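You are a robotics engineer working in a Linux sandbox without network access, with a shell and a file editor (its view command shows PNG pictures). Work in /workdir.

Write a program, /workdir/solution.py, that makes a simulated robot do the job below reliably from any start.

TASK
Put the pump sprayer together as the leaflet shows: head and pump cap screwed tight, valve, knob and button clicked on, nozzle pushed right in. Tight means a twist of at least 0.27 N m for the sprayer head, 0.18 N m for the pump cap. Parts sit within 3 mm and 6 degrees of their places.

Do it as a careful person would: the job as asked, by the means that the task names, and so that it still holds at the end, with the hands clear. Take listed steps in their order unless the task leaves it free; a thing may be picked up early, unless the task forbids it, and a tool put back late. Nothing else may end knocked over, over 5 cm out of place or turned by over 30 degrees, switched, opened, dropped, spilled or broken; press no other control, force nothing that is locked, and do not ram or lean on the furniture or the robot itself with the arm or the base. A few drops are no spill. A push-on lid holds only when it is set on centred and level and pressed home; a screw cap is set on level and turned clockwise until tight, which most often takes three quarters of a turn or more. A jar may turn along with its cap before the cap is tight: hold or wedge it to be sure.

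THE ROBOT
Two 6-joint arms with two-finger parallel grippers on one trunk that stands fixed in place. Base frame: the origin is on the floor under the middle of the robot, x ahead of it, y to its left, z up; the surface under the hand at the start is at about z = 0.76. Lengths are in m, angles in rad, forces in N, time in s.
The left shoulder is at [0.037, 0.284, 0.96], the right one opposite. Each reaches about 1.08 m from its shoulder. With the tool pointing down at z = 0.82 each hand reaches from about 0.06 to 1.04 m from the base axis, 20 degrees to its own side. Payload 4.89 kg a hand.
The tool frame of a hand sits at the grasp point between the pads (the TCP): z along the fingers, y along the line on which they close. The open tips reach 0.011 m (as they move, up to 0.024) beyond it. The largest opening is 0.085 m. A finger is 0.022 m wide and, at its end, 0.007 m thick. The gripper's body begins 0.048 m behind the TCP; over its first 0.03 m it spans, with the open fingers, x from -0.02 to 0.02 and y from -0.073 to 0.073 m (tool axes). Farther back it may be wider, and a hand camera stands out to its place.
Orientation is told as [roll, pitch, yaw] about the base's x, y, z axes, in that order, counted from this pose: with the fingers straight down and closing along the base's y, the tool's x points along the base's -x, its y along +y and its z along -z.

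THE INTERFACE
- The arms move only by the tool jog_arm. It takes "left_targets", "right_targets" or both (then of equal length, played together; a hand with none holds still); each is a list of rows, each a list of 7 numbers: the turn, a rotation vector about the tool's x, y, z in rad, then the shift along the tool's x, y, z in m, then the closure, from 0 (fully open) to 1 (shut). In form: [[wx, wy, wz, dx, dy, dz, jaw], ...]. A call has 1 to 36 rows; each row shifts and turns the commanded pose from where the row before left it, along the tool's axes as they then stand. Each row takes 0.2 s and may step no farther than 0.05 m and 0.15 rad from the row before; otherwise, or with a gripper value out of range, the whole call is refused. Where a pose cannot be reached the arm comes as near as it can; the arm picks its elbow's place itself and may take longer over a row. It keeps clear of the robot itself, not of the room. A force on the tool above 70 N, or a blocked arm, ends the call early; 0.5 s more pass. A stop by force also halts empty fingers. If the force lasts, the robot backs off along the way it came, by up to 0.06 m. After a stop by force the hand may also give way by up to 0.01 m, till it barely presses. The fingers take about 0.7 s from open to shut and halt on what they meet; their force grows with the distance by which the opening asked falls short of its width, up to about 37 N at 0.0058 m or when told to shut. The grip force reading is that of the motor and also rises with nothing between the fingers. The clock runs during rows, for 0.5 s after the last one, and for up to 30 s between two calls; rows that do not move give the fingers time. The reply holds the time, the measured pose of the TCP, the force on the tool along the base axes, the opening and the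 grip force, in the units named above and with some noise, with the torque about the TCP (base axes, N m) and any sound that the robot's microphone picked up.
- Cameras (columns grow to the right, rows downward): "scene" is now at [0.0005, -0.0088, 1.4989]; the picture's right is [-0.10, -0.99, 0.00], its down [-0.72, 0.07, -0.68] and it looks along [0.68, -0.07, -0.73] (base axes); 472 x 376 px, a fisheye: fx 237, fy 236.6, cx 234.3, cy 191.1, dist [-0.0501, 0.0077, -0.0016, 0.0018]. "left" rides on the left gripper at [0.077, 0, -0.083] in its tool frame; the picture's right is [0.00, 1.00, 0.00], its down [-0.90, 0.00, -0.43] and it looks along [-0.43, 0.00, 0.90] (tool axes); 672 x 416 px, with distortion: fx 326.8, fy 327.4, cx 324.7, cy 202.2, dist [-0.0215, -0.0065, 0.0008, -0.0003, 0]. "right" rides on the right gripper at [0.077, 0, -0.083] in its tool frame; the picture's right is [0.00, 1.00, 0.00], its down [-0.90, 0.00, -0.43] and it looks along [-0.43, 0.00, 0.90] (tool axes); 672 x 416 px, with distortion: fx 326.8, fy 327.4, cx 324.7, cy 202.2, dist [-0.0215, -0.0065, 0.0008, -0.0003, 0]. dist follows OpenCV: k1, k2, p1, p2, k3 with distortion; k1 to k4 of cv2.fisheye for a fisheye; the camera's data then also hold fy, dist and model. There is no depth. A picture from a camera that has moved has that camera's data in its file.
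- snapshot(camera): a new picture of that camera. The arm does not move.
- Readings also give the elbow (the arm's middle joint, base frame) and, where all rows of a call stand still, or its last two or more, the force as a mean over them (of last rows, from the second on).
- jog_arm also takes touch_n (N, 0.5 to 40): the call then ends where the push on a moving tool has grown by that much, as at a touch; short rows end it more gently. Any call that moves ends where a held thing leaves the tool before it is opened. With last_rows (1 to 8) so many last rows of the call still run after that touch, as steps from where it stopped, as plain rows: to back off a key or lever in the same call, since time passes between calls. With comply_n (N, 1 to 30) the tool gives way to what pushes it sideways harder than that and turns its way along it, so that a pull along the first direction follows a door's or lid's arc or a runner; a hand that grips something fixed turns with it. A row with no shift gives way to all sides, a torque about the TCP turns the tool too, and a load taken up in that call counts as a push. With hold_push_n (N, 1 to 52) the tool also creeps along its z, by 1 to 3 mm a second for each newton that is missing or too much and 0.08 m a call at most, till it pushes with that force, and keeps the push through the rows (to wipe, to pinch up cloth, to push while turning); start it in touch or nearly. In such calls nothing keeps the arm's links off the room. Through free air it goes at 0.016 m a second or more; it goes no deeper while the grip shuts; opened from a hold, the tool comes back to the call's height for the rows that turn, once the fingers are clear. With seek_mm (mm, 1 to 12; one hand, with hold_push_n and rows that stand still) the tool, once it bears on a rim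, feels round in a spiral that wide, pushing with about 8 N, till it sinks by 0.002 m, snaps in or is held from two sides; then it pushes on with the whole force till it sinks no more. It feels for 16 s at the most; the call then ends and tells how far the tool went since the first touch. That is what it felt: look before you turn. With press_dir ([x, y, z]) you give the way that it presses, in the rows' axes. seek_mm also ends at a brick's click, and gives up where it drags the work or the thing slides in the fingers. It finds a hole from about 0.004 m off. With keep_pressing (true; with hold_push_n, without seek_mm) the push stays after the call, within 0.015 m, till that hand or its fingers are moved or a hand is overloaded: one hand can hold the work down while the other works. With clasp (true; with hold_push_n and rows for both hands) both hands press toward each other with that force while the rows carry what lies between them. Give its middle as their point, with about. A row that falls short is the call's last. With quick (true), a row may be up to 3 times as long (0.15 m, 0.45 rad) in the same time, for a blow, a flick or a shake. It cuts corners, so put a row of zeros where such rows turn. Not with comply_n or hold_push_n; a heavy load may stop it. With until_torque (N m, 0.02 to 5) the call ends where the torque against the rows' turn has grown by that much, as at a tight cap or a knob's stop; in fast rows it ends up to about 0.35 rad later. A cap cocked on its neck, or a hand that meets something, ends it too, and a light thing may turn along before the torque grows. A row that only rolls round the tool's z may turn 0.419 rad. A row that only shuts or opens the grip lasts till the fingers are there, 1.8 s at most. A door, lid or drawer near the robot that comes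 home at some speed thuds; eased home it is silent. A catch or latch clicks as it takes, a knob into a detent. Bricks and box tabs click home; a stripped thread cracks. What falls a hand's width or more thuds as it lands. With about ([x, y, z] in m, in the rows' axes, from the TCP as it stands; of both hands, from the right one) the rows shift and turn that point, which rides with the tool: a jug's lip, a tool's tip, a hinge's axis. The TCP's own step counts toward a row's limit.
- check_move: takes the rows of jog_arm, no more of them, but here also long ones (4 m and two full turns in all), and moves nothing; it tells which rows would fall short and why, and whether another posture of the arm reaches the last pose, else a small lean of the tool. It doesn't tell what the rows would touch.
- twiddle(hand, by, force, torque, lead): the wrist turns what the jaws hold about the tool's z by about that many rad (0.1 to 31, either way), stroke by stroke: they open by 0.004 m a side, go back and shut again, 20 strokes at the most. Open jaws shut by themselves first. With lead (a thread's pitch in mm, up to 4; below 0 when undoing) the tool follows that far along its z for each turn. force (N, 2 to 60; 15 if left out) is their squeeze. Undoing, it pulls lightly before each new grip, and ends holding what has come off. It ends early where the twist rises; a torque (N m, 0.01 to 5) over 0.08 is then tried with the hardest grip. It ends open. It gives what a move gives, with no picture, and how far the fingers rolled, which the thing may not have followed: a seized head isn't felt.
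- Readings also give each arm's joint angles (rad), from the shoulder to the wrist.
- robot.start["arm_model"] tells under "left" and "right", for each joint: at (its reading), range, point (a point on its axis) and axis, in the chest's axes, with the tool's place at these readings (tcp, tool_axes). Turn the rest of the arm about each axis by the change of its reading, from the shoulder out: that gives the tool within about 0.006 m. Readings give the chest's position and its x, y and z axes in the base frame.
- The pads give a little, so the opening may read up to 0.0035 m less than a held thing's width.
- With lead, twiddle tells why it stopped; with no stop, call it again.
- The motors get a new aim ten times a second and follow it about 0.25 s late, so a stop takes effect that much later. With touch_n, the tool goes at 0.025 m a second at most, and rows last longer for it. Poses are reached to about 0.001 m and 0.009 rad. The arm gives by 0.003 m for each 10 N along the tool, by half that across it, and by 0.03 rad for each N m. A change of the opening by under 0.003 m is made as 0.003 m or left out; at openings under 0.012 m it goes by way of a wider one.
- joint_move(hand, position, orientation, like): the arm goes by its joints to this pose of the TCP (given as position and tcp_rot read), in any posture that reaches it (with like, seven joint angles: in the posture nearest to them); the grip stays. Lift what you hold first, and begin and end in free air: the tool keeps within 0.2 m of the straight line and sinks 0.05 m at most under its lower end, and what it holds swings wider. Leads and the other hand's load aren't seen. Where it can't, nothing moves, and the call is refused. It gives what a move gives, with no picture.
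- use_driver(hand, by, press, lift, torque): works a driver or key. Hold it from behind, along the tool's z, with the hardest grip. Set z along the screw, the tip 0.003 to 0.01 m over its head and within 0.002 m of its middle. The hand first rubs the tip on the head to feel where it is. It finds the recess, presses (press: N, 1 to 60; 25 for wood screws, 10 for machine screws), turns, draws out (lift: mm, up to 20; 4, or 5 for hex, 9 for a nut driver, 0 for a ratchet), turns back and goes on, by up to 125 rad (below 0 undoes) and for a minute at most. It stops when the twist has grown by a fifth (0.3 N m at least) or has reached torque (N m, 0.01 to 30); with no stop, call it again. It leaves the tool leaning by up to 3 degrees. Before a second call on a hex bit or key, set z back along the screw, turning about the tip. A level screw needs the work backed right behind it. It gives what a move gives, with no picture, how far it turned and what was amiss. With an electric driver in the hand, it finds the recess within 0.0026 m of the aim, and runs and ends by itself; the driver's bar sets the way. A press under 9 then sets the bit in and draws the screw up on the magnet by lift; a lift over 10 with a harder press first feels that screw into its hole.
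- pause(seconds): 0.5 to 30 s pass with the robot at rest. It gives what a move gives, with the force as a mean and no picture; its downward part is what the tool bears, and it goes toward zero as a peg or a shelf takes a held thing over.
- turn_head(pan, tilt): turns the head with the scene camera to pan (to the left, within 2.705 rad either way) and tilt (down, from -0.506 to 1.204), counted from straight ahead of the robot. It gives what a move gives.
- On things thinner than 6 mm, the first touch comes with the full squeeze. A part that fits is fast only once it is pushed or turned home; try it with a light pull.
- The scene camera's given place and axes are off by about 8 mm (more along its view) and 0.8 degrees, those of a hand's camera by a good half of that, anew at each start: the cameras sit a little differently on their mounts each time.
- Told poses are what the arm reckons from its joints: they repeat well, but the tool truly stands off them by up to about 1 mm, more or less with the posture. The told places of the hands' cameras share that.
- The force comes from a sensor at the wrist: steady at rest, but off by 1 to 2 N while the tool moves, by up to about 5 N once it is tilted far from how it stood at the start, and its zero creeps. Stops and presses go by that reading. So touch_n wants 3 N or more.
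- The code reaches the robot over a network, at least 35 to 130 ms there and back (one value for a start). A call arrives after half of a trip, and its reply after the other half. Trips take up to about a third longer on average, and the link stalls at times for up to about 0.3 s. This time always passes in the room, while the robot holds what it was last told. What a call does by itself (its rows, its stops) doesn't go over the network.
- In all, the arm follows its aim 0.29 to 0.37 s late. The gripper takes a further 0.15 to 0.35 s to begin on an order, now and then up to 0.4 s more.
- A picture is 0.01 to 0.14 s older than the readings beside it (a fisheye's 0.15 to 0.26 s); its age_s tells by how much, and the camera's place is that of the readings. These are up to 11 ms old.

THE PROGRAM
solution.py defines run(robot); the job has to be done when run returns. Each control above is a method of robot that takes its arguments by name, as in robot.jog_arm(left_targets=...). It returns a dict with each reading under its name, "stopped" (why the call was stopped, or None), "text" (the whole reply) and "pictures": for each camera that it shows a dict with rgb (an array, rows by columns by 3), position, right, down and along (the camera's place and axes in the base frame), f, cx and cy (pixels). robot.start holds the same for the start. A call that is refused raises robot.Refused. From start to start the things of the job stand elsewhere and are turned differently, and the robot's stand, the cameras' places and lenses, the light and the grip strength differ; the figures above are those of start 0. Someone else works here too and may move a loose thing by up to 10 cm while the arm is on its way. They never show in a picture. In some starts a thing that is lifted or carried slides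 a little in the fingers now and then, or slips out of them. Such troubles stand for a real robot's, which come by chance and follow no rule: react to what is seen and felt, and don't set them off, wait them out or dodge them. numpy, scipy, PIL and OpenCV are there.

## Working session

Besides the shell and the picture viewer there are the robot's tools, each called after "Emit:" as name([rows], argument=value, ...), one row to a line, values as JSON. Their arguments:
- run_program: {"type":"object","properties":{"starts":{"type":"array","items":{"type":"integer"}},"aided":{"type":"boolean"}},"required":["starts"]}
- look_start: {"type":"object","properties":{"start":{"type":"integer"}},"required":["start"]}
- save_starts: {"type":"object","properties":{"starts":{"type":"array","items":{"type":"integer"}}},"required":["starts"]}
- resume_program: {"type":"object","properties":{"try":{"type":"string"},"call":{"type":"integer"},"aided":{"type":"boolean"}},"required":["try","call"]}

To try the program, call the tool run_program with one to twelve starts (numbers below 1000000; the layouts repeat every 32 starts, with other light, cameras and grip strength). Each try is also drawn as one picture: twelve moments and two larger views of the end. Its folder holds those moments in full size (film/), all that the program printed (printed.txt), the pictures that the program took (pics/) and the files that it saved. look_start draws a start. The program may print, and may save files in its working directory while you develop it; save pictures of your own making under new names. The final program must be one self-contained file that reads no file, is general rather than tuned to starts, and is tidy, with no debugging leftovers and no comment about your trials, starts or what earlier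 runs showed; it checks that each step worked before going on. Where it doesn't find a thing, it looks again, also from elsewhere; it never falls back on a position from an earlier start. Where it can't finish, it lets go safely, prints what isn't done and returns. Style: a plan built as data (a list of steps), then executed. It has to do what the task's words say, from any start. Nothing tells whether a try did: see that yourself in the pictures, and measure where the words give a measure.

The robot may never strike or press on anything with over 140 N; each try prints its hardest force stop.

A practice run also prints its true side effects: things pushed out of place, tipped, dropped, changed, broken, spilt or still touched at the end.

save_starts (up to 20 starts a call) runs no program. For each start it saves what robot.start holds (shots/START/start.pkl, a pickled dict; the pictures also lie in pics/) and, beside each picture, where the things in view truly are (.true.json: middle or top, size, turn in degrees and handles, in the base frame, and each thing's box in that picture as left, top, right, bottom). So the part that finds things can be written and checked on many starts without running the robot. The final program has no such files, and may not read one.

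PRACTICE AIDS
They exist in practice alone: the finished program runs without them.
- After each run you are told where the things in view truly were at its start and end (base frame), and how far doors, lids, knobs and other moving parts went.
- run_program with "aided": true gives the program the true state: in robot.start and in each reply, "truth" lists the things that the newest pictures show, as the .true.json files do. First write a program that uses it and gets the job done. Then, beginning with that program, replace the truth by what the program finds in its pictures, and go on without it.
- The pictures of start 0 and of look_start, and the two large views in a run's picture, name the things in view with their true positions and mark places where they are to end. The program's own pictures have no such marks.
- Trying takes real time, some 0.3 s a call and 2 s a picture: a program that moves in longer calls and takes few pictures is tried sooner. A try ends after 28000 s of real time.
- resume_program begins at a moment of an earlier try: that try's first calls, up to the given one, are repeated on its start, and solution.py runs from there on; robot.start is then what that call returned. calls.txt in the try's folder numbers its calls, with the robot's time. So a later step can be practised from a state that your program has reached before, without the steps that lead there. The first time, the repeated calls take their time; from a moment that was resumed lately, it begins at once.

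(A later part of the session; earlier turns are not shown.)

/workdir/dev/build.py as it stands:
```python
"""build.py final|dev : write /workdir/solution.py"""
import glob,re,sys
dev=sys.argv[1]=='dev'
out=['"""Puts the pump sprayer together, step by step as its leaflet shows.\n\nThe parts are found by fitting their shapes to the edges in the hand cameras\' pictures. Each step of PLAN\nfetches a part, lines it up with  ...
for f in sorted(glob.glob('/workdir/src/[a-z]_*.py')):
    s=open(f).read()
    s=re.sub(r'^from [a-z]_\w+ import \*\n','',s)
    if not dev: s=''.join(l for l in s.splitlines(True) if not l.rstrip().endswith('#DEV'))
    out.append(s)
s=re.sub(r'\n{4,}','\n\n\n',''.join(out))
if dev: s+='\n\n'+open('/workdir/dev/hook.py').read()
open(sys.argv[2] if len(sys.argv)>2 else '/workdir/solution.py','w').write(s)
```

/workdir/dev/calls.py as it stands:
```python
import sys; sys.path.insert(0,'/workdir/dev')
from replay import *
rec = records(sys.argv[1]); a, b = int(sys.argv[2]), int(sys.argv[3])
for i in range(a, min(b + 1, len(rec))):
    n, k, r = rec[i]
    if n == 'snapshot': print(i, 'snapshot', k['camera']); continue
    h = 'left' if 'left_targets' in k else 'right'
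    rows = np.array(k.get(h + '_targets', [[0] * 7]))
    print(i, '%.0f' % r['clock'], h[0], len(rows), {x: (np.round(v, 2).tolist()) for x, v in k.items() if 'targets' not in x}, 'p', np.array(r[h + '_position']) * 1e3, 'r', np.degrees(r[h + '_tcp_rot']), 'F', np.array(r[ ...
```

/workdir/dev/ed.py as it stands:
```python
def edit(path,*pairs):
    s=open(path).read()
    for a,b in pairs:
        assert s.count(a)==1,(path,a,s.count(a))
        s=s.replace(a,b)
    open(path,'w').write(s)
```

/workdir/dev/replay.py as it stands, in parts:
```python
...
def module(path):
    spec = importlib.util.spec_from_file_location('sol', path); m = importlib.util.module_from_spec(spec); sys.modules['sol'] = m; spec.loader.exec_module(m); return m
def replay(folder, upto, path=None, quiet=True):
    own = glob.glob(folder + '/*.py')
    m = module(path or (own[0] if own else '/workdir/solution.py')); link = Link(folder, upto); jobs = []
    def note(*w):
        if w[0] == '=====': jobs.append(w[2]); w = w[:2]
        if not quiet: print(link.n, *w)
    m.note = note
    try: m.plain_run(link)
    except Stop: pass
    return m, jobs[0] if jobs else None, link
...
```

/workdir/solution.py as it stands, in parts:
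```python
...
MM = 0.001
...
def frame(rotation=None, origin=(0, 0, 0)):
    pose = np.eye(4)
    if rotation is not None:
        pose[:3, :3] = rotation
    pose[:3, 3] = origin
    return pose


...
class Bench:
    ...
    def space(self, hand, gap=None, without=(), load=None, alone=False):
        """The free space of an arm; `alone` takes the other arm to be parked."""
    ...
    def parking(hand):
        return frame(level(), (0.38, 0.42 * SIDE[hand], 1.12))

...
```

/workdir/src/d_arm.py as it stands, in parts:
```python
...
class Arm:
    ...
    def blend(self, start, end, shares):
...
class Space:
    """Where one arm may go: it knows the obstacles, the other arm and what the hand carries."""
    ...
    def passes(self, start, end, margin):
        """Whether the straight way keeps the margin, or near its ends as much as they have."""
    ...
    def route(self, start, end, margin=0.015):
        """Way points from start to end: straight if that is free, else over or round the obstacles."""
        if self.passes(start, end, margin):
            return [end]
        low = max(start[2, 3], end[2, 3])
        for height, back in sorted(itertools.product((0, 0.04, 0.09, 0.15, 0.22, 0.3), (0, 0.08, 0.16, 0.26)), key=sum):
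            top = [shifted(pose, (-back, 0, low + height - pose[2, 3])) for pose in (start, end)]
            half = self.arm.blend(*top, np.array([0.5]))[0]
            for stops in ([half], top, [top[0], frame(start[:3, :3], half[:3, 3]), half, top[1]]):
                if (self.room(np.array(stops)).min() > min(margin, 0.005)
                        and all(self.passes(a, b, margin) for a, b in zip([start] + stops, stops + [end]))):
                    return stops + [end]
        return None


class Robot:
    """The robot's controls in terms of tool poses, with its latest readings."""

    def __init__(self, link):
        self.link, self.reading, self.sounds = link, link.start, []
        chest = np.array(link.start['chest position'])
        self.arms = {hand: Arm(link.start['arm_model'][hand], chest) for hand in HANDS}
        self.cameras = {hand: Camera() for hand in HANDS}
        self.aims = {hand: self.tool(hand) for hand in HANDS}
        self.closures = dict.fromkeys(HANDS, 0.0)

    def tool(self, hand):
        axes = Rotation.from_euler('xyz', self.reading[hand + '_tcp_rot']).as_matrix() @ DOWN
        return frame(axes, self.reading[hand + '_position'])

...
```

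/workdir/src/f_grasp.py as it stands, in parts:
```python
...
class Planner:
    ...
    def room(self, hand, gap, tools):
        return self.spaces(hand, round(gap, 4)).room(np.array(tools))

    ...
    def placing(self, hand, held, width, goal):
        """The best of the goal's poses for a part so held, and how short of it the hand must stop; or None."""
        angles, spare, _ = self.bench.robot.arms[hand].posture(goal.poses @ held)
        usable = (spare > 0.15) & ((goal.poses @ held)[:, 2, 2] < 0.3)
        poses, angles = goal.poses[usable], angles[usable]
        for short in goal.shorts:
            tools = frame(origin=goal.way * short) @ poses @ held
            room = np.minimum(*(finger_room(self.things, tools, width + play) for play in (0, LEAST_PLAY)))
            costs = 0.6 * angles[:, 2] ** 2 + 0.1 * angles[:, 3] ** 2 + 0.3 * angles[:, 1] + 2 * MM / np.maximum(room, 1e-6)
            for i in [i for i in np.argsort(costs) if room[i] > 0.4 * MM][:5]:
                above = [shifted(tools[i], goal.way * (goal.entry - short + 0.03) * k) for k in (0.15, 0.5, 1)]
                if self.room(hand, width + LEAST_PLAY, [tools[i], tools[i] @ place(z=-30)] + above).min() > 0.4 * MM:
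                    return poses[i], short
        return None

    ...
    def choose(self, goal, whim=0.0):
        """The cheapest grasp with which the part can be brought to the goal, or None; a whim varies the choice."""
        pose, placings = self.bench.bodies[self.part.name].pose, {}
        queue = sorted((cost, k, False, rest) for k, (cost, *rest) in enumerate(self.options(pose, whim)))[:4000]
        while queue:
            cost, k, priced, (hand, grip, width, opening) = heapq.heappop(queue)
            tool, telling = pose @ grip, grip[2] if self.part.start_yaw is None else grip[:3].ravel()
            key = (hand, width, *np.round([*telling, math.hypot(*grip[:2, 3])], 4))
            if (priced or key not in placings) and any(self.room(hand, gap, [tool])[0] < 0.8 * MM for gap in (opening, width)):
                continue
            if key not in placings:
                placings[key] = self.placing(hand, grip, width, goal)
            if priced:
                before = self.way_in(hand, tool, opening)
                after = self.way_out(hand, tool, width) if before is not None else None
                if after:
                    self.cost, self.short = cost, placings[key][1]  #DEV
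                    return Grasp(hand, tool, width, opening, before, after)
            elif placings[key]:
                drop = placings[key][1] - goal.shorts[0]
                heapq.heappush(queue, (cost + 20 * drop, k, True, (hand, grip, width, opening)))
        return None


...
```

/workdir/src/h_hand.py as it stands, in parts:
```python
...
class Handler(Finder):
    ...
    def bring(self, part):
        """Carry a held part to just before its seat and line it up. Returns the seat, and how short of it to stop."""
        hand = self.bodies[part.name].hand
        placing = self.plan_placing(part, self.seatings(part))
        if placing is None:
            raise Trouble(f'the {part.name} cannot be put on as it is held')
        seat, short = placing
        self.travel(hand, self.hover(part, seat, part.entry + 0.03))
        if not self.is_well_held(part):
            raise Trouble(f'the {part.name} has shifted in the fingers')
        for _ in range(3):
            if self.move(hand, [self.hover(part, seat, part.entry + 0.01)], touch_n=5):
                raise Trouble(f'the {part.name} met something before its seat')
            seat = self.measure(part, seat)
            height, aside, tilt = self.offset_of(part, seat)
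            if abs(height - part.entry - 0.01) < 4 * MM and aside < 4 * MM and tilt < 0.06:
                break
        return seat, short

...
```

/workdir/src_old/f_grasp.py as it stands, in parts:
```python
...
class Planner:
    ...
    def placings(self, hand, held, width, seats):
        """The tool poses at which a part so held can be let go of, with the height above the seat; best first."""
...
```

```bash
cd /workdir; cat > /tmp/e.py <<'EOF'
import sys; sys.path.insert(0,'/workdir/dev')
from ed import edit
edit('src/d_arm.py', ("""                    return stops + [end]
        return None
""", """                    return stops + [end]
        return self.wander(start, end, margin) if self.room(np.array([start, end])).min() > -0.02 else None

    def wander(self, start, end, margin):
        \"\"\"A route found by growing trees of free straight moves from both its ends, or None.\"\"\"
        random, trees = np.random.default_rng(0), ([[start]], [[end]])
        for k in range(500):
            tree, other = trees[k % 2], trees[1 - k % 2]
            path = tree[random.integers(len(tree))]
            axes = self.arm.blend(path[-1], other[0][0], random.random(1) ** 2)[0][:3, :3]
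            pose = frame(axes, path[-1][:3, 3] + random.normal((-0.02, 0, 0.03), random.uniform(0.015, 0.07)))
            if self.room(pose[None])[0] > min(margin, 0.008) and self.passes(path[-1], pose, margin):
                tree.append(path + [pose])
                for rest in other[0], other[random.integers(len(other))]:
                    if self.passes(pose, rest[-1], margin):
                        return (path + [pose] + rest[::-1])[::1 - 2 * (k % 2)][1:]
        return None
"""))
edit('src/f_grasp.py',
("""        \"\"\"The best of the goal's poses for a part so held, and how short of it the hand must stop; or None.\"\"\"""",
 """        \"\"\"The best of the goal's poses for a part so held, how short of it the hand must stop, the cost; or None.\"\"\""""),
("""        poses, angles = goal.poses[usable], angles[usable]
""", """        poses, angles = goal.poses[usable], angles[usable]
        strain = 0.6 * angles[:, 2] ** 2 + 0.1 * angles[:, 3] ** 2 + 0.3 * angles[:, 1] + 0.2 / spare[usable]
"""),
("""            costs = 0.6 * angles[:, 2] ** 2 + 0.1 * angles[:, 3] ** 2 + 0.3 * angles[:, 1] + 2 * MM / np.maximum(room, 1e-6)
""", """            costs = strain + 2 * MM / np.maximum(room, 1e-6)
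"""),
("""                    return poses[i], short
""", """                    return poses[i], short, 0.4 * max(strain[i], 0) + 20 * (short - goal.shorts[0])
"""),
("""                drop = placings[key][1] - goal.shorts[0]
                heapq.heappush(queue, (cost + 20 * drop, k, True, (hand, grip, width, opening)))
""", """                heapq.heappush(queue, (cost + placings[key][2], k, True, (hand, grip, width, opening)))
"""))
edit('src/h_hand.py', ("        seat, short = placing\n", "        seat, short, _ = placing\n"))
EOF
python /tmp/e.py; python dev/build.py dev
cat > /tmp/t1.py <<'EOF'
import sys, time; sys.path.insert(0,'/workdir/dev')
from replay import *
m, job, link = replay('/workdir/runs/025_start32', 93)
m2 = module('/workdir/solution.py'); m.Space.wander = m2.Space.wander
r = job.robot
sp = job.space('right'); goal = job.parking('right'); start = r.aims['right']
t=time.time(); w = sp.wander(start, goal, .015); print(time.time()-t, [p[:3,3]*1e3 for p in w])
EOF
python /tmp/t1.py
```

```text
screw the head tight: no free way for the right arm
1.2011206150054932 [array([ 754.2, -129.9,  942.6]), array([ 484.9, -537.6, 1219.3]), array([ 405.8, -454. , 1088.8]), array([ 380., -420., 1120.])]
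```

Emit:
run_program(starts=[32,33,34,35,36,37,38,39], aided=true)

```text
start 32: the program ran to its end; ended at 959 s after 409 calls; force stops 0; side effects: none; picture: runs/026_start32/film.png
truly, at the start (base frame, m): pump barrel middle [0.651, 0.325, 0.78], turned 88.0 degrees; piston rod middle [0.695, 0.26, 0.835], turned -90.0 degrees; spray nozzle middle [0.584, 0.232, 0.786], turned 180.0 degrees; relief valve middle [0.566, 0.075, 0.776], turned -17.0 degrees; sprayer head middle [0.707, -0.381, 0.794], turned -78.0 degrees; pump cap middle [0.546, -0.234, 0.78], turned 132.0 degrees; pump knob middle [0.516, -0.357, 0.783], turned -155.0 degrees; thumb button middle [0.524, 0.129, 0.775], turned -136.0 degrees; sprayer tank middle [0.68, -0.05, 0.84], turned -90.0 degrees; sprayer leaflet middle [0.937, -0.413, 0.893], turned -93.0 degrees; sprayer board middle [0.635, -0.05, 0.816], turned -90.0 degrees
truly, at the end (base frame, m): piston rod middle [0.681, -0.05, 0.93], turned -121.0 degrees; spray nozzle middle [0.682, 0.012, 0.925], turned 177.0 degrees; relief valve middle [0.64, -0.05, 0.888], turned -161.0 degrees; sprayer head middle [0.68, -0.063, 0.902], turned -92.0 degrees; pump cap middle [0.68, -0.051, 0.952], turned 160.0 degrees; pump knob middle [0.681, -0.05, 1.001], turned -125.0 degrees; thumb button middle [0.679, -0.106, 0.943], turned 163.0 degrees
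truly, parts that move: trigger turns from 0 (shut) to 22 (open) degrees: -0 at the start, -0 to -0 on the way, -0 at the end; nozzle turns from 0 (shut) to 90 (open) degrees: 0 at the start, 0 to 0 on the way, 0 at the end
click the button on: no free way for the left arm
The sprayer is put together.

start 33: the program ran to its end; ended at 200 s after 67 calls; force stops 0; side effects: none; picture: runs/026_start33/film.png
truly, at the start (base frame, m): pump barrel middle [0.703, -0.021, 0.78], turned -49.0 degrees; piston rod middle [0.695, 0.41, 0.835], turned -90.0 degrees; spray nozzle middle [0.584, 0.382, 0.786], turned 180.0 degrees; relief valve middle [0.666, 0.242, 0.776], turned 83.0 degrees; sprayer head middle [0.719, -0.193, 0.794], turned -115.0 degrees; pump cap middle [0.631, -0.016, 0.78], turned 57.0 degrees; pump knob middle [0.612, -0.207, 0.783], turned 150.0 degrees; thumb button middle [0.668, 0.368, 0.775], turned -58.0 degrees; sprayer leaflet middle [0.913, -0.249, 0.893], turned -89.0 degrees; sprayer tank middle [0.68, 0.1, 0.84], turned -90.0 degrees; sprayer board middle [0.635, 0.1, 0.816], turned -90.0 degrees
truly, at the end (base frame, m): pump barrel middle [0.703, -0.021, 0.78], turned -49.0 degrees; sprayer head middle [0.719, -0.193, 0.794], turned -115.0 degrees; pump cap middle [0.631, -0.016, 0.78], turned 57.0 degrees; pump knob middle [0.612, -0.207, 0.783], turned 150.0 degrees; sprayer leaflet middle [0.913, -0.249, 0.893], turned -89.0 degrees; sprayer tank middle [0.68, 0.1, 0.84], turned -89.0 degrees; sprayer board middle [0.635, 0.1, 0.816], turned -90.0 degrees; microfibre cloth middle [0.928, 0.149, 0.775], its own corners [[0.872, 0.212, 0.768], [0.869, 0.203, 0.774], [0.861, 0.201, 0.78], [0.877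, 0.212, 0.785]], 28% lying open; tray middle [0.964, 0.115, 0.772], turned -90.0 degrees
screw the head tight: no free way for the right arm
screw the head tight: no free way for the right arm
screw the head tight: no free way for the right arm
screw the head tight: no free way for the right arm
screw the head tight: no free way for the right arm
screw the head tight: no free way for the right arm
Stopped: gave up after 6 attempts
The hands are not clear: no free way for the right arm
Not done: screw the head tight; put the barrel in; put the rod in; screw the pump cap tight; click the knob on; click the button on; push the nozzle right in

start 34: the program ran to its end; ended at 1429 s after 621 calls; force stops 0; side effects: none; picture: runs/026_start34/film.png
truly, at the start (base frame, m): pump barrel middle [0.625, -0.095, 0.78], turned -32.0 degrees; piston rod middle [0.745, 0.21, 0.835], turned -90.0 degrees; spray nozzle middle [0.634, 0.182, 0.786], turned 180.0 degrees; relief valve middle [0.624, 0.009, 0.776], turned -36.0 degrees; sprayer head middle [0.723, -0.395, 0.794], turned -179.0 degrees; pump cap middle [0.585, -0.309, 0.78], turned 92.0 degrees; pump knob middle [0.605, -0.441, 0.783], turned -144.0 degrees; thumb button middle [0.682, 0.121, 0.775], turned 87.0 degrees; sprayer tank middle [0.73, -0.1, 0.84], turned -90.0 degrees; sprayer board middle [0.685, -0.1, 0.816], turned -90.0 degrees; sprayer leaflet middle [0.948, -0.47, 0.893], turned -88.0 degrees
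truly, at the end (base frame, m): piston rod middle [0.729, -0.1, 0.93], turned -122.0 degrees; spray nozzle middle [0.731, -0.037, 0.925], turned 177.0 degrees; relief valve middle [0.69, -0.099, 0.889], turned 178.0 degrees; sprayer head middle [0.729, -0.112, 0.902], turned -92.0 degrees; pump cap middle [0.73, -0.1, 0.952], turned 133.0 degrees; pump knob middle [0.729, -0.099, 1.001], turned -115.0 degrees; thumb button middle [0.728, -0.155, 0.943], turned -7.0 degrees
truly, parts that move: trigger turns from 0 (shut) to 22 (open) degrees: -0 at the start, -0 to -0 on the way, -0 at the end; nozzle turns from 0 (shut) to 90 (open) degrees: 0 at the start, 0 to 0 on the way, 0 at the end
click the valve on: the valve cannot be put on as it is held
click the valve on: the valve cannot be put on as it is held
click the button on: the right arm did not arrive: stopped in row 14 (right hand): the held thing left the tool; the commanded pose is now the measured one
click the button on: the button cannot be put on as it is held
click the button on: the button cannot be put on as it is held
click the button on: the button cannot be put on as it is held
The sprayer is put together.

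start 35: the program ran to its end; ended at 1244 s after 476 calls; force stops 0; side effects: none; picture: runs/026_start35/film.png
truly, at the start (base frame, m): pump barrel middle [0.612, 0.071, 0.784], turned -136.0 degrees; piston rod middle [0.645, 0.26, 0.835], turned -90.0 degrees; spray nozzle middle [0.534, 0.232, 0.786], turned 180.0 degrees; relief valve middle [0.59, 0.129, 0.776], turned 141.0 degrees; sprayer head middle [0.632, -0.355, 0.794], turned 145.0 degrees; pump cap middle [0.525, -0.146, 0.78], turned 119.0 degrees; pump knob middle [0.51, -0.258, 0.783], turned -2.0 degrees; thumb button middle [0.563, 0.167, 0.775], turned 29.0 degrees; sprayer tank middle [0.63, -0.05, 0.84], turned -90.0 degrees; sprayer board middle [0.585, -0.05, 0.816], turned -90.0 degrees; sprayer leaflet middle [0.88, -0.413, 0.893], turned -93.0 degrees
truly, at the end (base frame, m): pump barrel middle [0.586, 0.051, 0.78], turned -89.0 degrees; piston rod middle [0.645, 0.26, 0.835], turned -90.0 degrees; spray nozzle middle [0.534, 0.232, 0.786], turned 180.0 degrees; relief valve middle [0.507, -0.033, 0.776], turned 135.0 degrees; sprayer head middle [0.632, -0.355, 0.794], turned 145.0 degrees; pump cap middle [0.525, -0.146, 0.78], turned 119.0 degrees; pump knob middle [0.51, -0.258, 0.783], turned -2.0 degrees; thumb button middle [0.563, 0.167, 0.775], turned 29.0 degrees
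click the valve on: the valve cannot be gripped so that it could be put on
click the valve on: the valve cannot be gripped so that it could be put on
click the valve on: the valve cannot be gripped so that it could be put on
click the valve on: the valve cannot be gripped so that it could be put on
click the valve on: the valve cannot be gripped so that it could be put on
click the valve on: the valve cannot be gripped so that it could be put on
Stopped: gave up after 6 attempts
Not done: click the valve on; screw the head tight; put the barrel in; put the rod in; screw the pump cap tight; click the knob on; click the button on; push the nozzle right in

start 36: the program ran to its end; ended at 1233 s after 535 calls; force stops 0; side effects: none; picture: runs/026_start36/film.png
truly, at the start (base frame, m): pump barrel middle [0.638, 0.123, 0.78], turned 98.0 degrees; piston rod middle [0.745, 0.31, 0.835], turned -90.0 degrees; spray nozzle middle [0.633, 0.282, 0.786], turned -180.0 degrees; relief valve middle [0.688, 0.171, 0.776], turned -74.0 degrees; sprayer head middle [0.74, -0.222, 0.815], turned -90.0 degrees; pump cap middle [0.589, -0.14, 0.78], turned 7.0 degrees; pump knob middle [0.647, -0.281, 0.783], turned 61.0 degrees; thumb button middle [0.601, 0.174, 0.775], turned -139.0 degrees; sprayer tank middle [0.73, 0.0, 0.84], turned -90.0 degrees; sprayer board middle [0.685, 0.0, 0.816], turned -90.0 degrees
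truly, at the end (base frame, m): pump barrel middle [0.73, 0.001, 0.869], turned -109.0 degrees; piston rod middle [0.966, 0.252, 0.767], turned -156.0 degrees; spray nozzle middle [0.634, 0.283, 0.786], turned -180.0 degrees; relief valve middle [0.69, 0.001, 0.888], turned -23.0 degrees; sprayer head middle [0.73, -0.012, 0.902], turned -92.0 degrees; pump cap middle [0.589, -0.14, 0.78], turned 7.0 degrees; pump knob middle [0.647, -0.281, 0.783], turned 61.0 degrees; thumb button middle [0.601, 0.174, 0.775], turned -139.0 degrees
truly, parts that move: trigger turns from 0 (shut) to 22 (open) degrees: -0 at the start, -0 to -0 on the way, -0 at the end; tall wardrobe door turns from 0 (shut) to 100 (open) degrees: 0 at the start, 0 to 0 on the way, 0 at the end
click the valve on: the valve cannot be put on as it is held
put the barrel in: the barrel did not come up with the hand
put the rod in: the left arm did not arrive: stopped in row 13 (left hand): the held thing left the tool; the commanded pose is now the measured one
put the rod in: the rod is nowhere to be seen
put the rod in: the rod is nowhere to be seen
put the rod in: the rod is nowhere to be seen
put the rod in: the rod is nowhere to be seen
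put the rod in: the rod is nowhere to be seen
Stopped: gave up after 6 attempts
Not done: put the rod in; screw the pump cap tight; click the knob on; click the button on; push the nozzle right in

start 37: the program ran to its end; ended at 391 s after 162 calls; force stops 0; side effects: none; picture: runs/026_start37/film.png
truly, at the start (base frame, m): pump barrel middle [0.689, 0.466, 0.78], turned 71.0 degrees; piston rod middle [0.795, 0.41, 0.835], turned -90.0 degrees; spray nozzle middle [0.683, 0.382, 0.786], turned -180.0 degrees; relief valve middle [0.666, 0.212, 0.776], turned -113.0 degrees; sprayer head middle [0.792, -0.211, 0.794], turned 73.0 degrees; pump cap middle [0.745, -0.068, 0.78], turned 97.0 degrees; pump knob middle [0.612, -0.118, 0.783], turned -62.0 degrees; thumb button middle [0.655, 0.28, 0.775], turned 77.0 degrees
truly, at the end (base frame, m): pump barrel middle [0.689, 0.467, 0.78], turned 71.0 degrees; piston rod middle [0.795, 0.41, 0.835], turned -90.0 degrees; spray nozzle middle [0.684, 0.383, 0.786], turned -178.0 degrees; relief valve middle [0.74, 0.1, 0.888], turned 162.0 degrees; sprayer head middle [0.774, 0.11, 0.91], turned 120.0 degrees; pump cap middle [0.745, -0.068, 0.78], turned 97.0 degrees; pump knob middle [0.612, -0.118, 0.783], turned -62.0 degrees; thumb button middle [0.655, 0.28, 0.775], turned 77.0 degrees
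truly, parts that move: trigger turns from 0 (shut) to 22 (open) degrees: -0 at the start, -0 to -0 on the way, -0 at the end
screw the head tight: no free way for the right arm
screw the head tight: no free way for the right arm
screw the head tight: no free way for the right arm
screw the head tight: no free way for the right arm
screw the head tight: no free way for the right arm
screw the head tight: no free way for the right arm
Stopped: gave up after 6 attempts
Not done: screw the head tight; put the barrel in; put the rod in; screw the pump cap tight; click the knob on; click the button on; push the nozzle right in

start 38: the program ran to its end; ended at 1941 s after 761 calls; force stops 0; side effects: sprayer head is still touched; sprayer nozzle is still touched; picture: runs/026_start38/film.png
truly, at the start (base frame, m): pump barrel middle [0.747, 0.358, 0.781], turned 171.0 degrees; piston rod middle [0.695, 0.31, 0.835], turned -90.0 degrees; spray nozzle middle [0.584, 0.282, 0.786], turned 180.0 degrees; relief valve middle [0.646, 0.169, 0.776], turned -79.0 degrees; sprayer head middle [0.742, -0.219, 0.794], turned 101.0 degrees; pump cap middle [0.583, -0.101, 0.78], turned 113.0 degrees; pump knob middle [0.521, -0.206, 0.783], turned 152.0 degrees; thumb button middle [0.539, 0.244, 0.775], turned -175.0 degrees; sprayer tank middle [0.68, 0.0, 0.84], turned -90.0 degrees; sprayer board middle [0.635, 0.0, 0.816], turned -90.0 degrees; sprayer leaflet middle [0.952, -0.375, 0.893], turned -90.0 degrees
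truly, at the end (base frame, m): piston rod middle [0.681, -0.001, 0.931], turned -126.0 degrees; spray nozzle middle [0.752, 0.056, 0.926], turned 128.0 degrees; relief valve middle [0.641, -0.001, 0.889], turned -149.0 degrees; sprayer head middle [0.671, -0.009, 0.902], turned -141.0 degrees; pump cap middle [0.681, -0.001, 0.952], turned 101.0 degrees; pump knob middle [0.681, -0.001, 1.001], turned 168.0 degrees; thumb button middle [0.638, -0.036, 0.943], turned 164.0 degrees; sprayer tank middle [0.681, -0.001, 0.841], turned -90.0 degrees; sprayer board middle [0.635, 0.0, 0.816], turned -90.0 degrees; microfibre cloth middle [0.928, 0.049, 0.775], its own corners [[0.872, 0.112, 0.768], [0.869, 0.103, 0.774], [0.861, 0.101, 0.78], [0.877, 0.112, 0.785]], 28% lying open; tray middle [0.964, 0.015, 0.772], turned -90.0 degrees; spray head middle [1.077, 0.076, 0.89], turned -178.0 degrees; spray bottle middle [1.079, 0.076, 0.853], turned -178.0 degrees
truly, parts that move: trigger turns from 0 (shut) to 22 (open) degrees: -0 at the start, -0 to -0 on the way, -0 at the end; tall wardrobe door turns from 0 (shut) to 100 (open) degrees: 0 at the start, 0 to 0 on the way, 0 at the end; nozzle turns from 0 (shut) to 90 (open) degrees: 0 at the start, 0 to 0 on the way, 0 at the end
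click the valve on: the valve cannot be gripped so that it could be put on
click the valve on: the valve cannot be gripped so that it could be put on
click the valve on: the valve cannot be gripped so that it could be put on
click the valve on: the valve cannot be gripped so that it could be put on
llow
    self.reading = self.link.jog_arm(**{hand + '_targets': rows}, **options)
                   ~~~~~~~~~~~~~~~~~^^^^^^^^^^^^^^^^^^^^^^^^^^^^^^^^^^^^^^^^
  File "solution.py", line 2076, in call
    if s.n > s.most or time.time() - s.t0 > 2400: raise SystemError('too many calls')
                                                  ^^^^^^^^^^^^^^^^^^^^^^^^^^^^^^^^^^^
SystemError: too many calls

start 39: the program ran to its end; ended at 970 s after 426 calls; force stops 0; side effects: none; picture: runs/026_start39/film.png
truly, at the start (base frame, m): pump barrel middle [0.652, 0.1, 0.78], turned 97.0 degrees; piston rod middle [0.695, 0.31, 0.835], turned -90.0 degrees; spray nozzle middle [0.584, 0.282, 0.786], turned 180.0 degrees; relief valve middle [0.628, 0.161, 0.776], turned -25.0 degrees; sprayer head middle [0.676, -0.138, 0.794], turned 6.0 degrees; pump cap middle [0.514, -0.072, 0.78], turned 155.0 degrees; pump knob middle [0.523, -0.222, 0.783], turned 106.0 degrees; thumb button middle [0.521, 0.188, 0.775], turned -38.0 degrees; sprayer tank middle [0.68, 0.0, 0.84], turned -90.0 degrees; sprayer board middle [0.635, 0.0, 0.816], turned -90.0 degrees
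truly, at the end (base frame, m): piston rod middle [0.68, -0.001, 0.93], turned -114.0 degrees; spray nozzle middle [0.73, 0.037, 0.925], turned 122.0 degrees; relief valve middle [0.639, 0.0, 0.888], turned -119.0 degrees; sprayer head middle [0.67, -0.008, 0.902], turned -143.0 degrees; pump cap middle [0.679, -0.001, 0.952], turned 169.0 degrees; pump knob middle [0.68, -0.001, 1.001], turned 121.0 degrees; thumb button middle [0.635, -0.034, 0.943], turned -15.0 degrees
truly, parts that move: trigger turns from 0 (shut) to 22 (open) degrees: -0 at the start, -0 to -0 on the way, -0 at the end
click the valve on: the valve has moved
put the barrel in: the barrel has slipped in the fingers
The sprayer is put together.
```

```bash
cd /workdir; grep -H "END" runs/026*/log.txt
```

```text
runs/026_start32/log.txt: 409  958 END real 1506 s cpu 93
runs/026_start33/log.txt:  67  200 END real 401 s cpu 62
runs/026_start34/log.txt: 621 1429 END real 1978 s cpu 140
runs/026_start35/log.txt: 476 1244 END real 1474 s cpu 183
runs/026_start36/log.txt: 535 1233 END real 1605 s cpu 166
runs/026_start37/log.txt: 162  391 END real 568 s cpu 65
runs/026_start38/log.txt: 761 1940 END real 2403 s cpu 227
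runs/026_start39/log.txt: 426  970 END real 1464 s cpu 94
```

```bash
cd /workdir
cat > dev/lg.sh <<'EOF'
#!/bin/bash
# lg.sh folder [from [to]] : the log without the fits
awk -v a=${2:-0} -v b=${3:-99999} '$1+0>=a && $1+0<=b' runs/$1/log.txt | grep -v -e " refit " -e TRUTH -e '^ \[' | sed -e 's/stopped in row \([0-9]*\) (\w* hand): /R\1 /' -e 's/the force on the tool changed.*/touch/' -e 's/  */ /g' | cut -c1-${W:-200}
EOF
chmod +x dev/lg.sh; dev/lg.sh 026_start32 27
```

```text
 31 92 lies valve [568.5 75.1 776.7] tilt 90.0
 31 92 grasp valve right w 16+18 slant 75 cost 3.01 short 0 1
 36 110 gripped valve gap 16.0 [ 0.2 -0.2 0. ] [ 0.3 -0.2 0.5] [-0.9 -0.3 0.8] None
 38 113 in hand valve [-1.9 -1. 7.1 -0.3 0.1 0.9]
 40 119 in hand valve [-1.9 -8.4 -1. -1. 0.4 1.1]
 46 129 measure valve [ 2. 11.3 -4.3 0.3 -0.2 -0.4] [ 0.1 5. -1.2 -0.6 -0.3 -0.4]
 48 132 set on valve [7.3 0.5 0.3] goal 6.5 [ 0. -0.7 3.5] R3 touch
 49 134 push 12 [-0.3 -0.1 -0.4] [-0.3 -0.7 10.7] []
 50 136 push 17 [-0.5 0. -1.3] [ 0.3 -0.4 16.5] []
 51 138 push 22 [-0.9 -0.2 -2.4] [ 0.4 -0.2 21.1] []
 52 140 push 27 [-0.8 -0.4 -3.5] [-2.2 -1.3 25.9] []
 59 154 inspect valve [4.9 0.8 0.6]
 63 167 push 21 [ 0.3 0.3 -0.5] [-3.3 0.1 22.5] []
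 64 169 push 31 [ 0.3 0.3 -4.5] [-6. -2.6 31.2] ['snap']
 69 177 inspect valve [0.9 0.7 0.4]
 69 177 ===== screw the head tight
 73 185 lies head [ 709.2 -367.5 796.8] tilt 93.0
 73 185 grasp head right w 17+18 slant 45 cost 2.60 short 8 1
 77 196 gripped head gap 18.1 [-0.3 0. 0.3] [-0.1 -0.6 -0.5] [-0.3 -0.4 3.1] None
 79 199 in hand head [-19.7 -2.6 1.9 0.2 0.9 -1.3]
 81 204 in hand head [ 5.2 8.5 0. 0.2 0.2 -0.3]
 87 213 measure head [ 19.1 -13.7 5.7 -0.3 -0.7 0. ] [ 0.5 -3.1 5.5 -0. -0.3 0.2]
 89 216 set on head [8.5 0.5 0.2] goal 7.5 [ 0.6 -0.5 -0.4] R3 touch
 97 237 inspect head [8.9 0.2 0.1]
 103 259 wind 166 z 943.3 0.05 [-0.4 -0.4 5.1] None
 104 262 wind 57 z 942.7 0.04 [ 0. -0.2 5. ] None
 104 262 twists [] [ 0. -0.2 5. ] []
 111 285 wind 167 z 939.2 0.09 [ 1.8 -0.7 4.2] None
 112 286 wind 13 z 939.0 0.08 [ 1.8 -0.9 5.8] None
 112 286 twists [] [ 1.8 -0.9 5.8] []
 119 310 wind 166 z 938.9 0.05 [-1.1 -0.3 4.5] None
 120 311 wind 13 z 938.7 0.07 [-0.9 -0.3 4.6] None
 120 311 twists [] [-0.9 -0.3 4.6] []
 127 330 wind 68 z 937.6 0.07 [-1.1 -0.7 5.8] None
 159 362 twists [0.08, 0.08, 0.08, 0.08, 0.08, 0.07, 0.08, 0.14, 0.15, 0.22, 0.24, 0.26, 0.32, 0.36, 0.39, 0.44] [ 1.7 -1.9 3.8] []
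 166 378 inspect head [0.8 0.2 0.2]
 166 378 ===== put the barrel in
 170 387 lies barrel [740.1 322.7 783.8] tilt 88.3
 170 387 grasp barrel left w 32+18 slant 75 cost 1.53 short 6 1
 174 398 gripped barrel gap 31.9 [ 0. -0.1 0.1] [ 0.2 0.6 -0.4] [-0.1 0.4 0.8] None
 176 400 in hand barrel [ 0.9 -2.8 -8.4 -0.5 0.6 0.3]
 178 407 in hand barrel [ 2.1 -3.7 -0.7 0.1 -0.7 0.4]
 184 421 measure barrel [-0.9 2.4 3.9 -0.4 -0.1 0.5] [ 3.1 -2.7 -2.5 0.8 -0.4 -0.8]
 186 431 set on barrel [6.5 0.8 0.3] goal 6.0 [-1.6 2.2 -0.4] 
 193 444 inspect barrel [1.4 0.5 1.2]
 193 444 ===== put the rod in
 198 456 lies rod [694.5 260.4 768.4] tilt 0.3
 198 456 grasp rod left w 8+18 slant 0 cost 0.66 short 0 1
 202 469 gripped rod gap 8.0 [-0.2 0.1 -0. ] [-0.1 0.4 0. ] [ 0.4 -0.3 1.3] None
 204 472 in hand rod [ 1.1 -10.1 0.1 -0.7 0. 0.1]
 206 476 in hand rod [ 0.1 -0.3 0. -0.5 -0.1 0. ]
 212 492 measure rod [-3.7 4.8 -0. 0.4 0.4 -0.4] [ -7.9 -17.4 0. -0.1 -0. -0.5]
 215 504 set on rod [0.4 0.3 0.1] goal 0.0 [-0.1 -0.7 1.1] R9 touch
 222 520 inspect rod [-1.5 0.6 0.3]
 222 520 ===== screw the pump cap tight
 226 528 lies cap [ 546. -233.5 767.6] tilt 0.1
 226 528 grasp cap right w 43+18 slant 0 cost 0.69 short 6 1
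 230 537 gripped cap gap 42.8 [0.3 0.3 0. ] [ 0. -0.2 0.4] [-0.5 -0.1 0.8] None
 232 540 in hand cap [-3.3 -3.8 0.1 -0.7 1.2 -0.5]
 234 544 in hand cap [-0.5 0.6 0.2 0.4 -0.8 -0.1]
 240 556 measure cap [-13.3 -4. -0. 0.2 0.4 -0.8] [ 4.9 0. 5.9 -0.5 0.4 0.4]
 242 562 set on cap [6. 0.3 0.3] goal 6.2 [0.5 0. 0.9] R8 touch
 249 576 inspect cap [5.8 0.2 0.2]
 255 601 wind 166 z 970.3 0.02 [ 1.1 -0.6 4.3] None
 256 608 wind 156 z 969.0 0.04 [-0.2 -0.6 4.3] None
 256 608 twists [] [-0.2 -0.6 4.3] []
 264 636 wind 166 z 966.8 0.02 [1.5 0.3 3.3] None
 265 642 wind 149 z 965.7 0.00 [-1.1 0.5 5.7] None
 265 642 twists [] [-1.1 0.5 5.7] []
 273 664 wind 32 z 966.7 0.04 [-0.7 -0.1 6.8] None
 295 686 twists [0.02, 0.03, 0.02, 0.02, 0.02, 0.02, 0.02, 0.02, 0.12, 0.26, 0.4] [0.3 0.2 4.4] []
 301 696 inspect cap [-0.6 0.2 0.7]
 301 696 ===== click the knob on
 305 704 lies knob [ 516.8 -356.7 767.7] tilt 0.4
 305 704 grasp knob right w 42+18 slant 0 cost 0.91 short 0 1
 309 717 gripped knob gap 41.2 [0.1 0.4 0.2] [-0.8 -0.2 0.2] [ 0. -0.5 0.5] None
 311 719 in hand knob [-6.9 -2.7 -0.3 0.2 1. -0.3]
 313 723 in hand knob [-1.6 3.7 0.3 -0.3 -0.7 -0. ]
 319 736 measure knob [ 5.9 -4.7 -0.1 1. -0.2 -0.5] [ 0.6 -0.1 0. -0.2 -0.1 -0.4]
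 321 739 set on knob [12. 1.2 0.3] goal 2.0 [0.2 0.2 0.2] R2 touch
 322 756 seek head pan, tilt: [-0.375, 0.808] None
 323 758 set on knob [3.5 1.9 0.3] goal 2.0 [0.1 1. 1.3] R3 touch
 324 760 push 12 [ 0.4 0. -0.4] [-0.4 1.2 13.5] []
 325 762 push 17 [ 0.2 0.6 -1.3] [-1.1 0.3 17.6] ['snap']
 331 774 inspect knob [1.9 0.3 1.4]
 331 774 ===== click the button on
 336 787 lies button [523.8 129.1 768.4] tilt 0.0
 336 787 grasp button left w 19+18 slant 0 cost 1.39 short 0 1
 340 796 gripped button gap 18.8 [ 0.1 0.1 -0.1] [0.8 0.5 0.4] [-0.2 -0.4 1.2] None
 342 798 in hand button [-0.7 68.8 -0.1 -2.3 0.3 2.8]
 344 806 in hand button [ 2.2 -5.6 0.6 0. -0.5 -0.1]
 350 816 measure button [-8.1 -2.5 -0.7 2.1 1. -2.6] [ 1.5 0.1 2.1 0.4 -0.8 -0.5]
 352 820 set on button [2.3 0.7 0.2] goal 3.3 [-0.6 -0.7 3.4] 
 353 822 push 12 [ 0.1 -0.3 -0.4] [-0.5 0.6 11.1] []
 354 823 push 17 [-0.4 0.3 -0.8] [ 0.2 -2. 16.7] []
 355 825 push 22 [-0.4 0.1 -1. ] [ 0.1 -0.1 21.7] []
 356 827 push 27 [-0.3 -0.3 -1.9] [-1.1 -1.7 27.4] ['snap']
 358 832 TROUBLE button no free way for the left arm | None ['snap']
 374 878 inspect button [-0.2 0.6 0.7]
 374 878 ===== push the nozzle right in
 379 890 lies nozzle [583.5 226.2 786.6] tilt 90.5
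 379 890 grasp nozzle left w 16+18 slant 75 cost 2.38 short 0 1
 383 902 gripped nozzle gap 15.6 [-0.1 0. -0.3] [ 0. -0.1 -0.2] [-0.5 0.5 0.1] None
 385 905 in hand nozzle [-1.5 -3.1 0.4 -0.8 0.3 0.7]
 387 908 in hand nozzle [-0.2 7.8 -0.7 0. 0. 0. ]
 393 916 measure nozzle [-2.9 -3.7 -5.7 0.9 0.3 -1.4] [ 2.4 0.6 9.9 -0.5 -0.5 0.5]
 396 929 steady right 0.022 [0.2 0.1 0.8]
 398 933 set on nozzle [-0.2 0.4 0.3] goal 0.0 [-1.1 2.4 0. ] R4 touch
 407 951 inspect nozzle [0.6 0.9 2.6]
 409 958 END real 1506 s cpu 93
```

```bash
cd /workdir; dev/lg.sh 026_start33 20 | tail -22; python dev/calls.py runs/026_start33 58 67 | cut -c1-200; echo; dev/lg.sh 026_start37 20 | sed -n '/screw the head/,$p'
```

```text
 35 116 gripped valve gap 15.9 [0. 0. 0.2] [-0.2 -0. -0.5] [-0.2 -0.5 -0.1] None
 37 118 in hand valve [-0.2 14.1 0.5 0.4 0. 0.2]
 39 124 in hand valve [ 0.6 0.7 -3.4 -0.3 0. 0.1]
 45 134 measure valve [ 1.9 -7.2 -3.1 0.4 -0.2 -0.3] [ 3. 1.7 -4.5 -0.4 0.3 -0.3]
 47 137 set on valve [7.9 0.1 0.6] goal 6.5 [-1.9 4.6 0.1] R3 touch
 48 155 seek head pan, tilt: [0.049, 0.901] None
 49 156 set on valve [6.6 0.6 1.3] goal 6.5 [-1.7 5.1 1.2] R3 touch
 50 158 push 12 [-0.5 -0.1 -0.4] [-2. 8.4 12.2] []
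 51 160 push 17 [-0.8 -0.2 -0.7] [-2. 8.7 16.7] []
 52 162 push 22 [-0.6 0. -2.2] [-1.4 8.4 21.7] []
 53 164 push 27 [-0.8 -0.1 -5.8] [-1.6 8.9 24. ] ['snap']
 60 177 inspect valve [1.6 0.5 2. ]
 60 177 ===== screw the head tight
 64 186 lies head [ 729. -185.4 796.7] tilt 90.0
 64 186 grasp head left w 59+18 slant 75 cost 2.23 short 8 1
 67 200 TROUBLE head no free way for the right arm | None ['snap']
 67 200 TROUBLE head no free way for the right arm | None ['snap']
 67 200 TROUBLE head no free way for the right arm | None ['snap']
 67 200 TROUBLE head no free way for the right arm | None ['snap']
 67 200 TROUBLE head no free way for the right arm | None ['snap']
 67 200 TROUBLE head no free way for the right arm | None ['snap']
 67 200 END real 401 s cpu 62
58 173 l 14 {} p [ 378.6  419.2 1120. ] r [ 0.2 -0.2  0.2] F [ 0.3 -1.  -0.3] T [0.13, 0.05, -0.01] gap 33.7  
59 177 r 18 {} p [597.4  74.7 956.2] r [  0.1 -57.2  30. ] F [ 1.4 -1.2  0.5] T [0.08, 0.15, 0.18] gap 85.1  
60 snapshot right
61 181 r 10 {} p [ 659.1 -198.2  913.1] r [  0.1 -25.9  -0.2] F [ 0.8 -0.3  0.1] T [0.03, 0.12, -0.01] gap 85.1  
62 snapshot right
63 186 r 23 {} p [ 743.6 -174.8  912.9] r [  -0.1  -25.5 -150.1] F [-1.4  1.4 -0.9] T [-0.2, -0.13, 0.13] gap 85.1  
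64 snapshot right
65 198 l 25 {} p [ 707.8 -181.2  853.9] r [  0.1 -16.8 -24.1] F [-16.1   4.   -1.3] T [-0.41, -1.29, 0.71] gap 77.0  
66 200 l 3 {} p [ 711.8 -180.6  852.5] r [  0.5 -15.3 -25.7] F [-21.   -2.   -4.2] T [-0.11, -1.57, 0.87] gap 76.2  
67 snapshot left

 64 162 ===== screw the head tight
 68 170 lies head [ 783.1 -220.4 796.7] tilt 89.8
 68 170 grasp head right w 59+18 slant 60 cost 3.33 short 8 1
 72 184 gripped head gap 58.8 [ 0.5 -0.1 0.4] [-0.2 -0.4 -0.2] [-0.2 -0.4 0.4] None
 74 187 in hand head [ 3.3 2.6 -0.2 -0.1 1. -0.2]
 76 192 in hand head [ 2.9 -5.7 7.7 -0.4 0.4 0.2]
 82 205 measure head [-16. 0.2 -2.6 -0.8 -0.2 0.4] [ 1.1 0.4 -6. 0.5 0.6 0.2]
 84 209 set on head [8.6 0.8 0.6] goal 7.5 [-0.2 3.5 0.9] R3 touch
 90 218 inspect head [8.4 0.1 0.4]
 91 223 TROUBLE head no free way for the right arm | None []
 105 256 inspect head [8.7 0.1 0.1]
 105 256 TROUBLE head no free way for the right arm | None []
 119 288 inspect head [8.7 0.1 0.1]
 119 288 TROUBLE head no free way for the right arm | None []
 133 320 inspect head [8.6 0.1 0.2]
 133 320 TROUBLE head no free way for the right arm | None []
 147 353 inspect head [8.8 0.1 0.1]
 147 353 TROUBLE head no free way for the right arm | None []
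 161 385 inspect head [8.6 0.1 0.1]
 161 385 TROUBLE head no free way for the right arm | None []
 162 391 END real 568 s cpu 65
```

```bash
cd /workdir; dev/lg.sh 026_start35 20 | head -40 | cut -c1-150; dev/lg.sh 026_start38 20 | head -30 | cut -c1-150
```

```text
 26 50 search head 0.66/2642 [[ 0.6 0.8 0. ]
 26 50 search knob 0.88/1390 [[ 0. -0. 1. ]
 26 50 search button 0.79/723 [[0. 0. 1. ]
 26 50 search valve 0.66/660 [[ 0.7 -0.7 0. ]
 26 50 search cap 0.76/1398 [[-0. 0. 1. ]
 26 50 search barrel 0.64/986 [[-0.7 0.7 -0. ]
 26 50 ===== click the valve on
 31 94 lies valve [588.7 130. 776.2] tilt 90.0
 35 102 lies barrel [550.3 135.3 783.4] tilt 91.0
 35 102 grasp barrel left w 24+18 slant 90 cost 2.40 short 1 1
 39 111 gripped barrel gap 23.1 [-0. 0. -0.] [ 0.1 -0.1 -0.2] [ 0.5 1.2 -0.1] None
 48 133 lies valve [587. 128. 776.2] tilt 90.0
 48 133 grasp valve left w 16+18 slant 120 cost 2.79 short 1 1
 53 150 gripped valve gap 16.1 [ 0. 0. -0.] [0.7 0.1 0.9] [-1. 1. 0.1] None
 62 170 lies valve [503.2 -48.3 776.2] tilt 90.0
 62 170 grasp valve left w 16+18 slant 90 cost 1.78 short 1 1
 66 183 gripped valve gap 16.1 [ 0.1 -0. -0. ] [-0. 0.1 -0.2] [0.4 1.9 0.4] None
 75 201 lies valve [501.9 -30.2 776. ] tilt 90.0
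 75 201 grasp valve left w 16+18 slant 90 cost 1.77 short 1 1
 79 213 gripped valve gap 16.1 [ 0.1 0. -0.1] [0. 0.6 0.1] [-0.1 1. 0.2] None
 84 224 TROUBLE valve the valve cannot be gripped so that it could be put on | None []
 105 268 search valve 0.83/681 [[ 0.7 -0.7 0. ]
 110 287 lies valve [500.7 -30.4 775.9] tilt 90.0
 110 287 grasp valve left w 16+18 slant 90 cost 1.57 short 1 1
 114 300 gripped valve gap 16.1 [ 0.1 -0. 0.1] [ 0.3 0.4 -0.6] [-0.3 1.3 0.1] None
 123 317 lies valve [502.4 -28.7 776. ] tilt 90.0
 123 317 grasp valve left w 16+18 slant 90 cost 2.01 short 1 1
 127 329 gripped valve gap 15.6 [ 0. -0. -0.1] [-0.3 0.1 0.3] [ 0.6 1.5 -0.1] None
 136 347 lies valve [502.2 -29.3 775.9] tilt 90.0
 136 347 grasp valve right w 16+18 slant 90 cost 1.66 short 1 1
 141 366 gripped valve gap 15.6 [-0.2 -0.2 0.3] [ 0.9 -0. 0.6] [-0.8 -0.8 -0.7] None
 151 392 lies valve [503.4 -32.4 776. ] tilt 90.0
 151 392 grasp valve right w 16+18 slant 90 cost 1.77 short 1 1
 156 411 gripped valve gap 15.6 [-0.2 0.1 0.2] [-0.1 -0.2 -0.5] [-0.1 -0.4 -0.1] None
 161 423 TROUBLE valve the valve cannot be gripped so that it could be put on | None []
 183 470 search valve 0.82/714 [[ 0.7 0.7 -0. ]
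 188 488 lies valve [503. -32.7 776.1] tilt 90.0
 188 488 grasp valve left w 16+18 slant 90 cost 1.66 short 1 1
 192 499 gripped valve gap 15.6 [ 0.1 -0. 0. ] [-0.3 0.3 0.3] [-0.3 1.1 0.4] None
 201 518 lies valve [503.3 -29.3 775.9] tilt 90.0
 26 49 search head 0.76/3206 [[ 1. 0.2 -0. ]
 26 49 search knob 0.90/1417 [[ 0. 0. 1. ]
 26 49 search button 0.90/700 [[-0. -0. 1. ]
 26 49 search valve 0.86/667 [[1. 0.2 0. ]
 26 49 search cap 0.83/1435 [[ 0. 0. 1. ]
 26 49 search barrel 0.46/111 [[-0. -1. 0. ]
 26 49 ===== click the valve on
 31 94 lies valve [643.6 168.1 776. ] tilt 90.0
 31 94 grasp valve left w 16+18 slant 90 cost 1.89 short 1 1
 35 107 gripped valve gap 15.7 [ 0. -0. -0.] [-0. 0. -0.5] [-0.6 -0.6 1.3] None
 44 130 lies valve [553.9 42.6 775.9] tilt 90.0
 44 130 grasp valve left w 16+18 slant 90 cost 1.71 short 1 1
 48 144 gripped valve gap 16.1 [ 0. -0.1 -0. ] [0.3 0.7 0.2] [-0.6 -0.7 0.8] None
 57 165 lies valve [551.3 39. 776. ] tilt 90.0
 57 165 grasp valve left w 16+18 slant 90 cost 1.71 short 1 1
 61 180 gripped valve gap 15.7 [ 0.1 -0.1 0.1] [ 0.2 -0.4 -0.3] [-0.2 -0.5 0.4] None
 70 201 lies valve [552.3 39.6 776.2] tilt 90.0
 70 201 grasp valve left w 16+18 slant 90 cost 1.70 short 1 1
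 75 218 gripped valve gap 15.7 [-0. -0.1 -0.1] [-0.1 0.4 0.1] [-1.1 -1.3 0.4] None
 80 229 TROUBLE valve the valve cannot be gripped so that it could be put on | None []
 101 272 search valve 0.90/671 [[ 0.7 -0.7 0. ]
 101 272 search barrel 0.26/342 [[ 0.9 -0. -0.4]
 106 295 lies valve [553.3 40.8 776.1] tilt 90.0
 106 295 grasp valve right w 16+18 slant 90 cost 2.04 short 1 1
 111 314 gripped valve gap 15.7 [0.1 0. 0. ] [-0.1 -0.2 -0. ] [-0.2 -0.2 0.3] None
 121 342 lies valve [551.7 36.6 776. ] tilt 90.0
 121 342 grasp valve right w 16+18 slant 90 cost 1.94 short 1 1
 126 362 gripped valve gap 15.7 [ 0.1 -0.2 0.2] [0.3 0.3 0.7] [ 0.3 -0.2 0.1] None
 136 389 lies valve [553.2 36.8 776. ] tilt 90.0
 136 389 grasp valve left w 16+18 slant 90 cost 1.81 short 1 1
```

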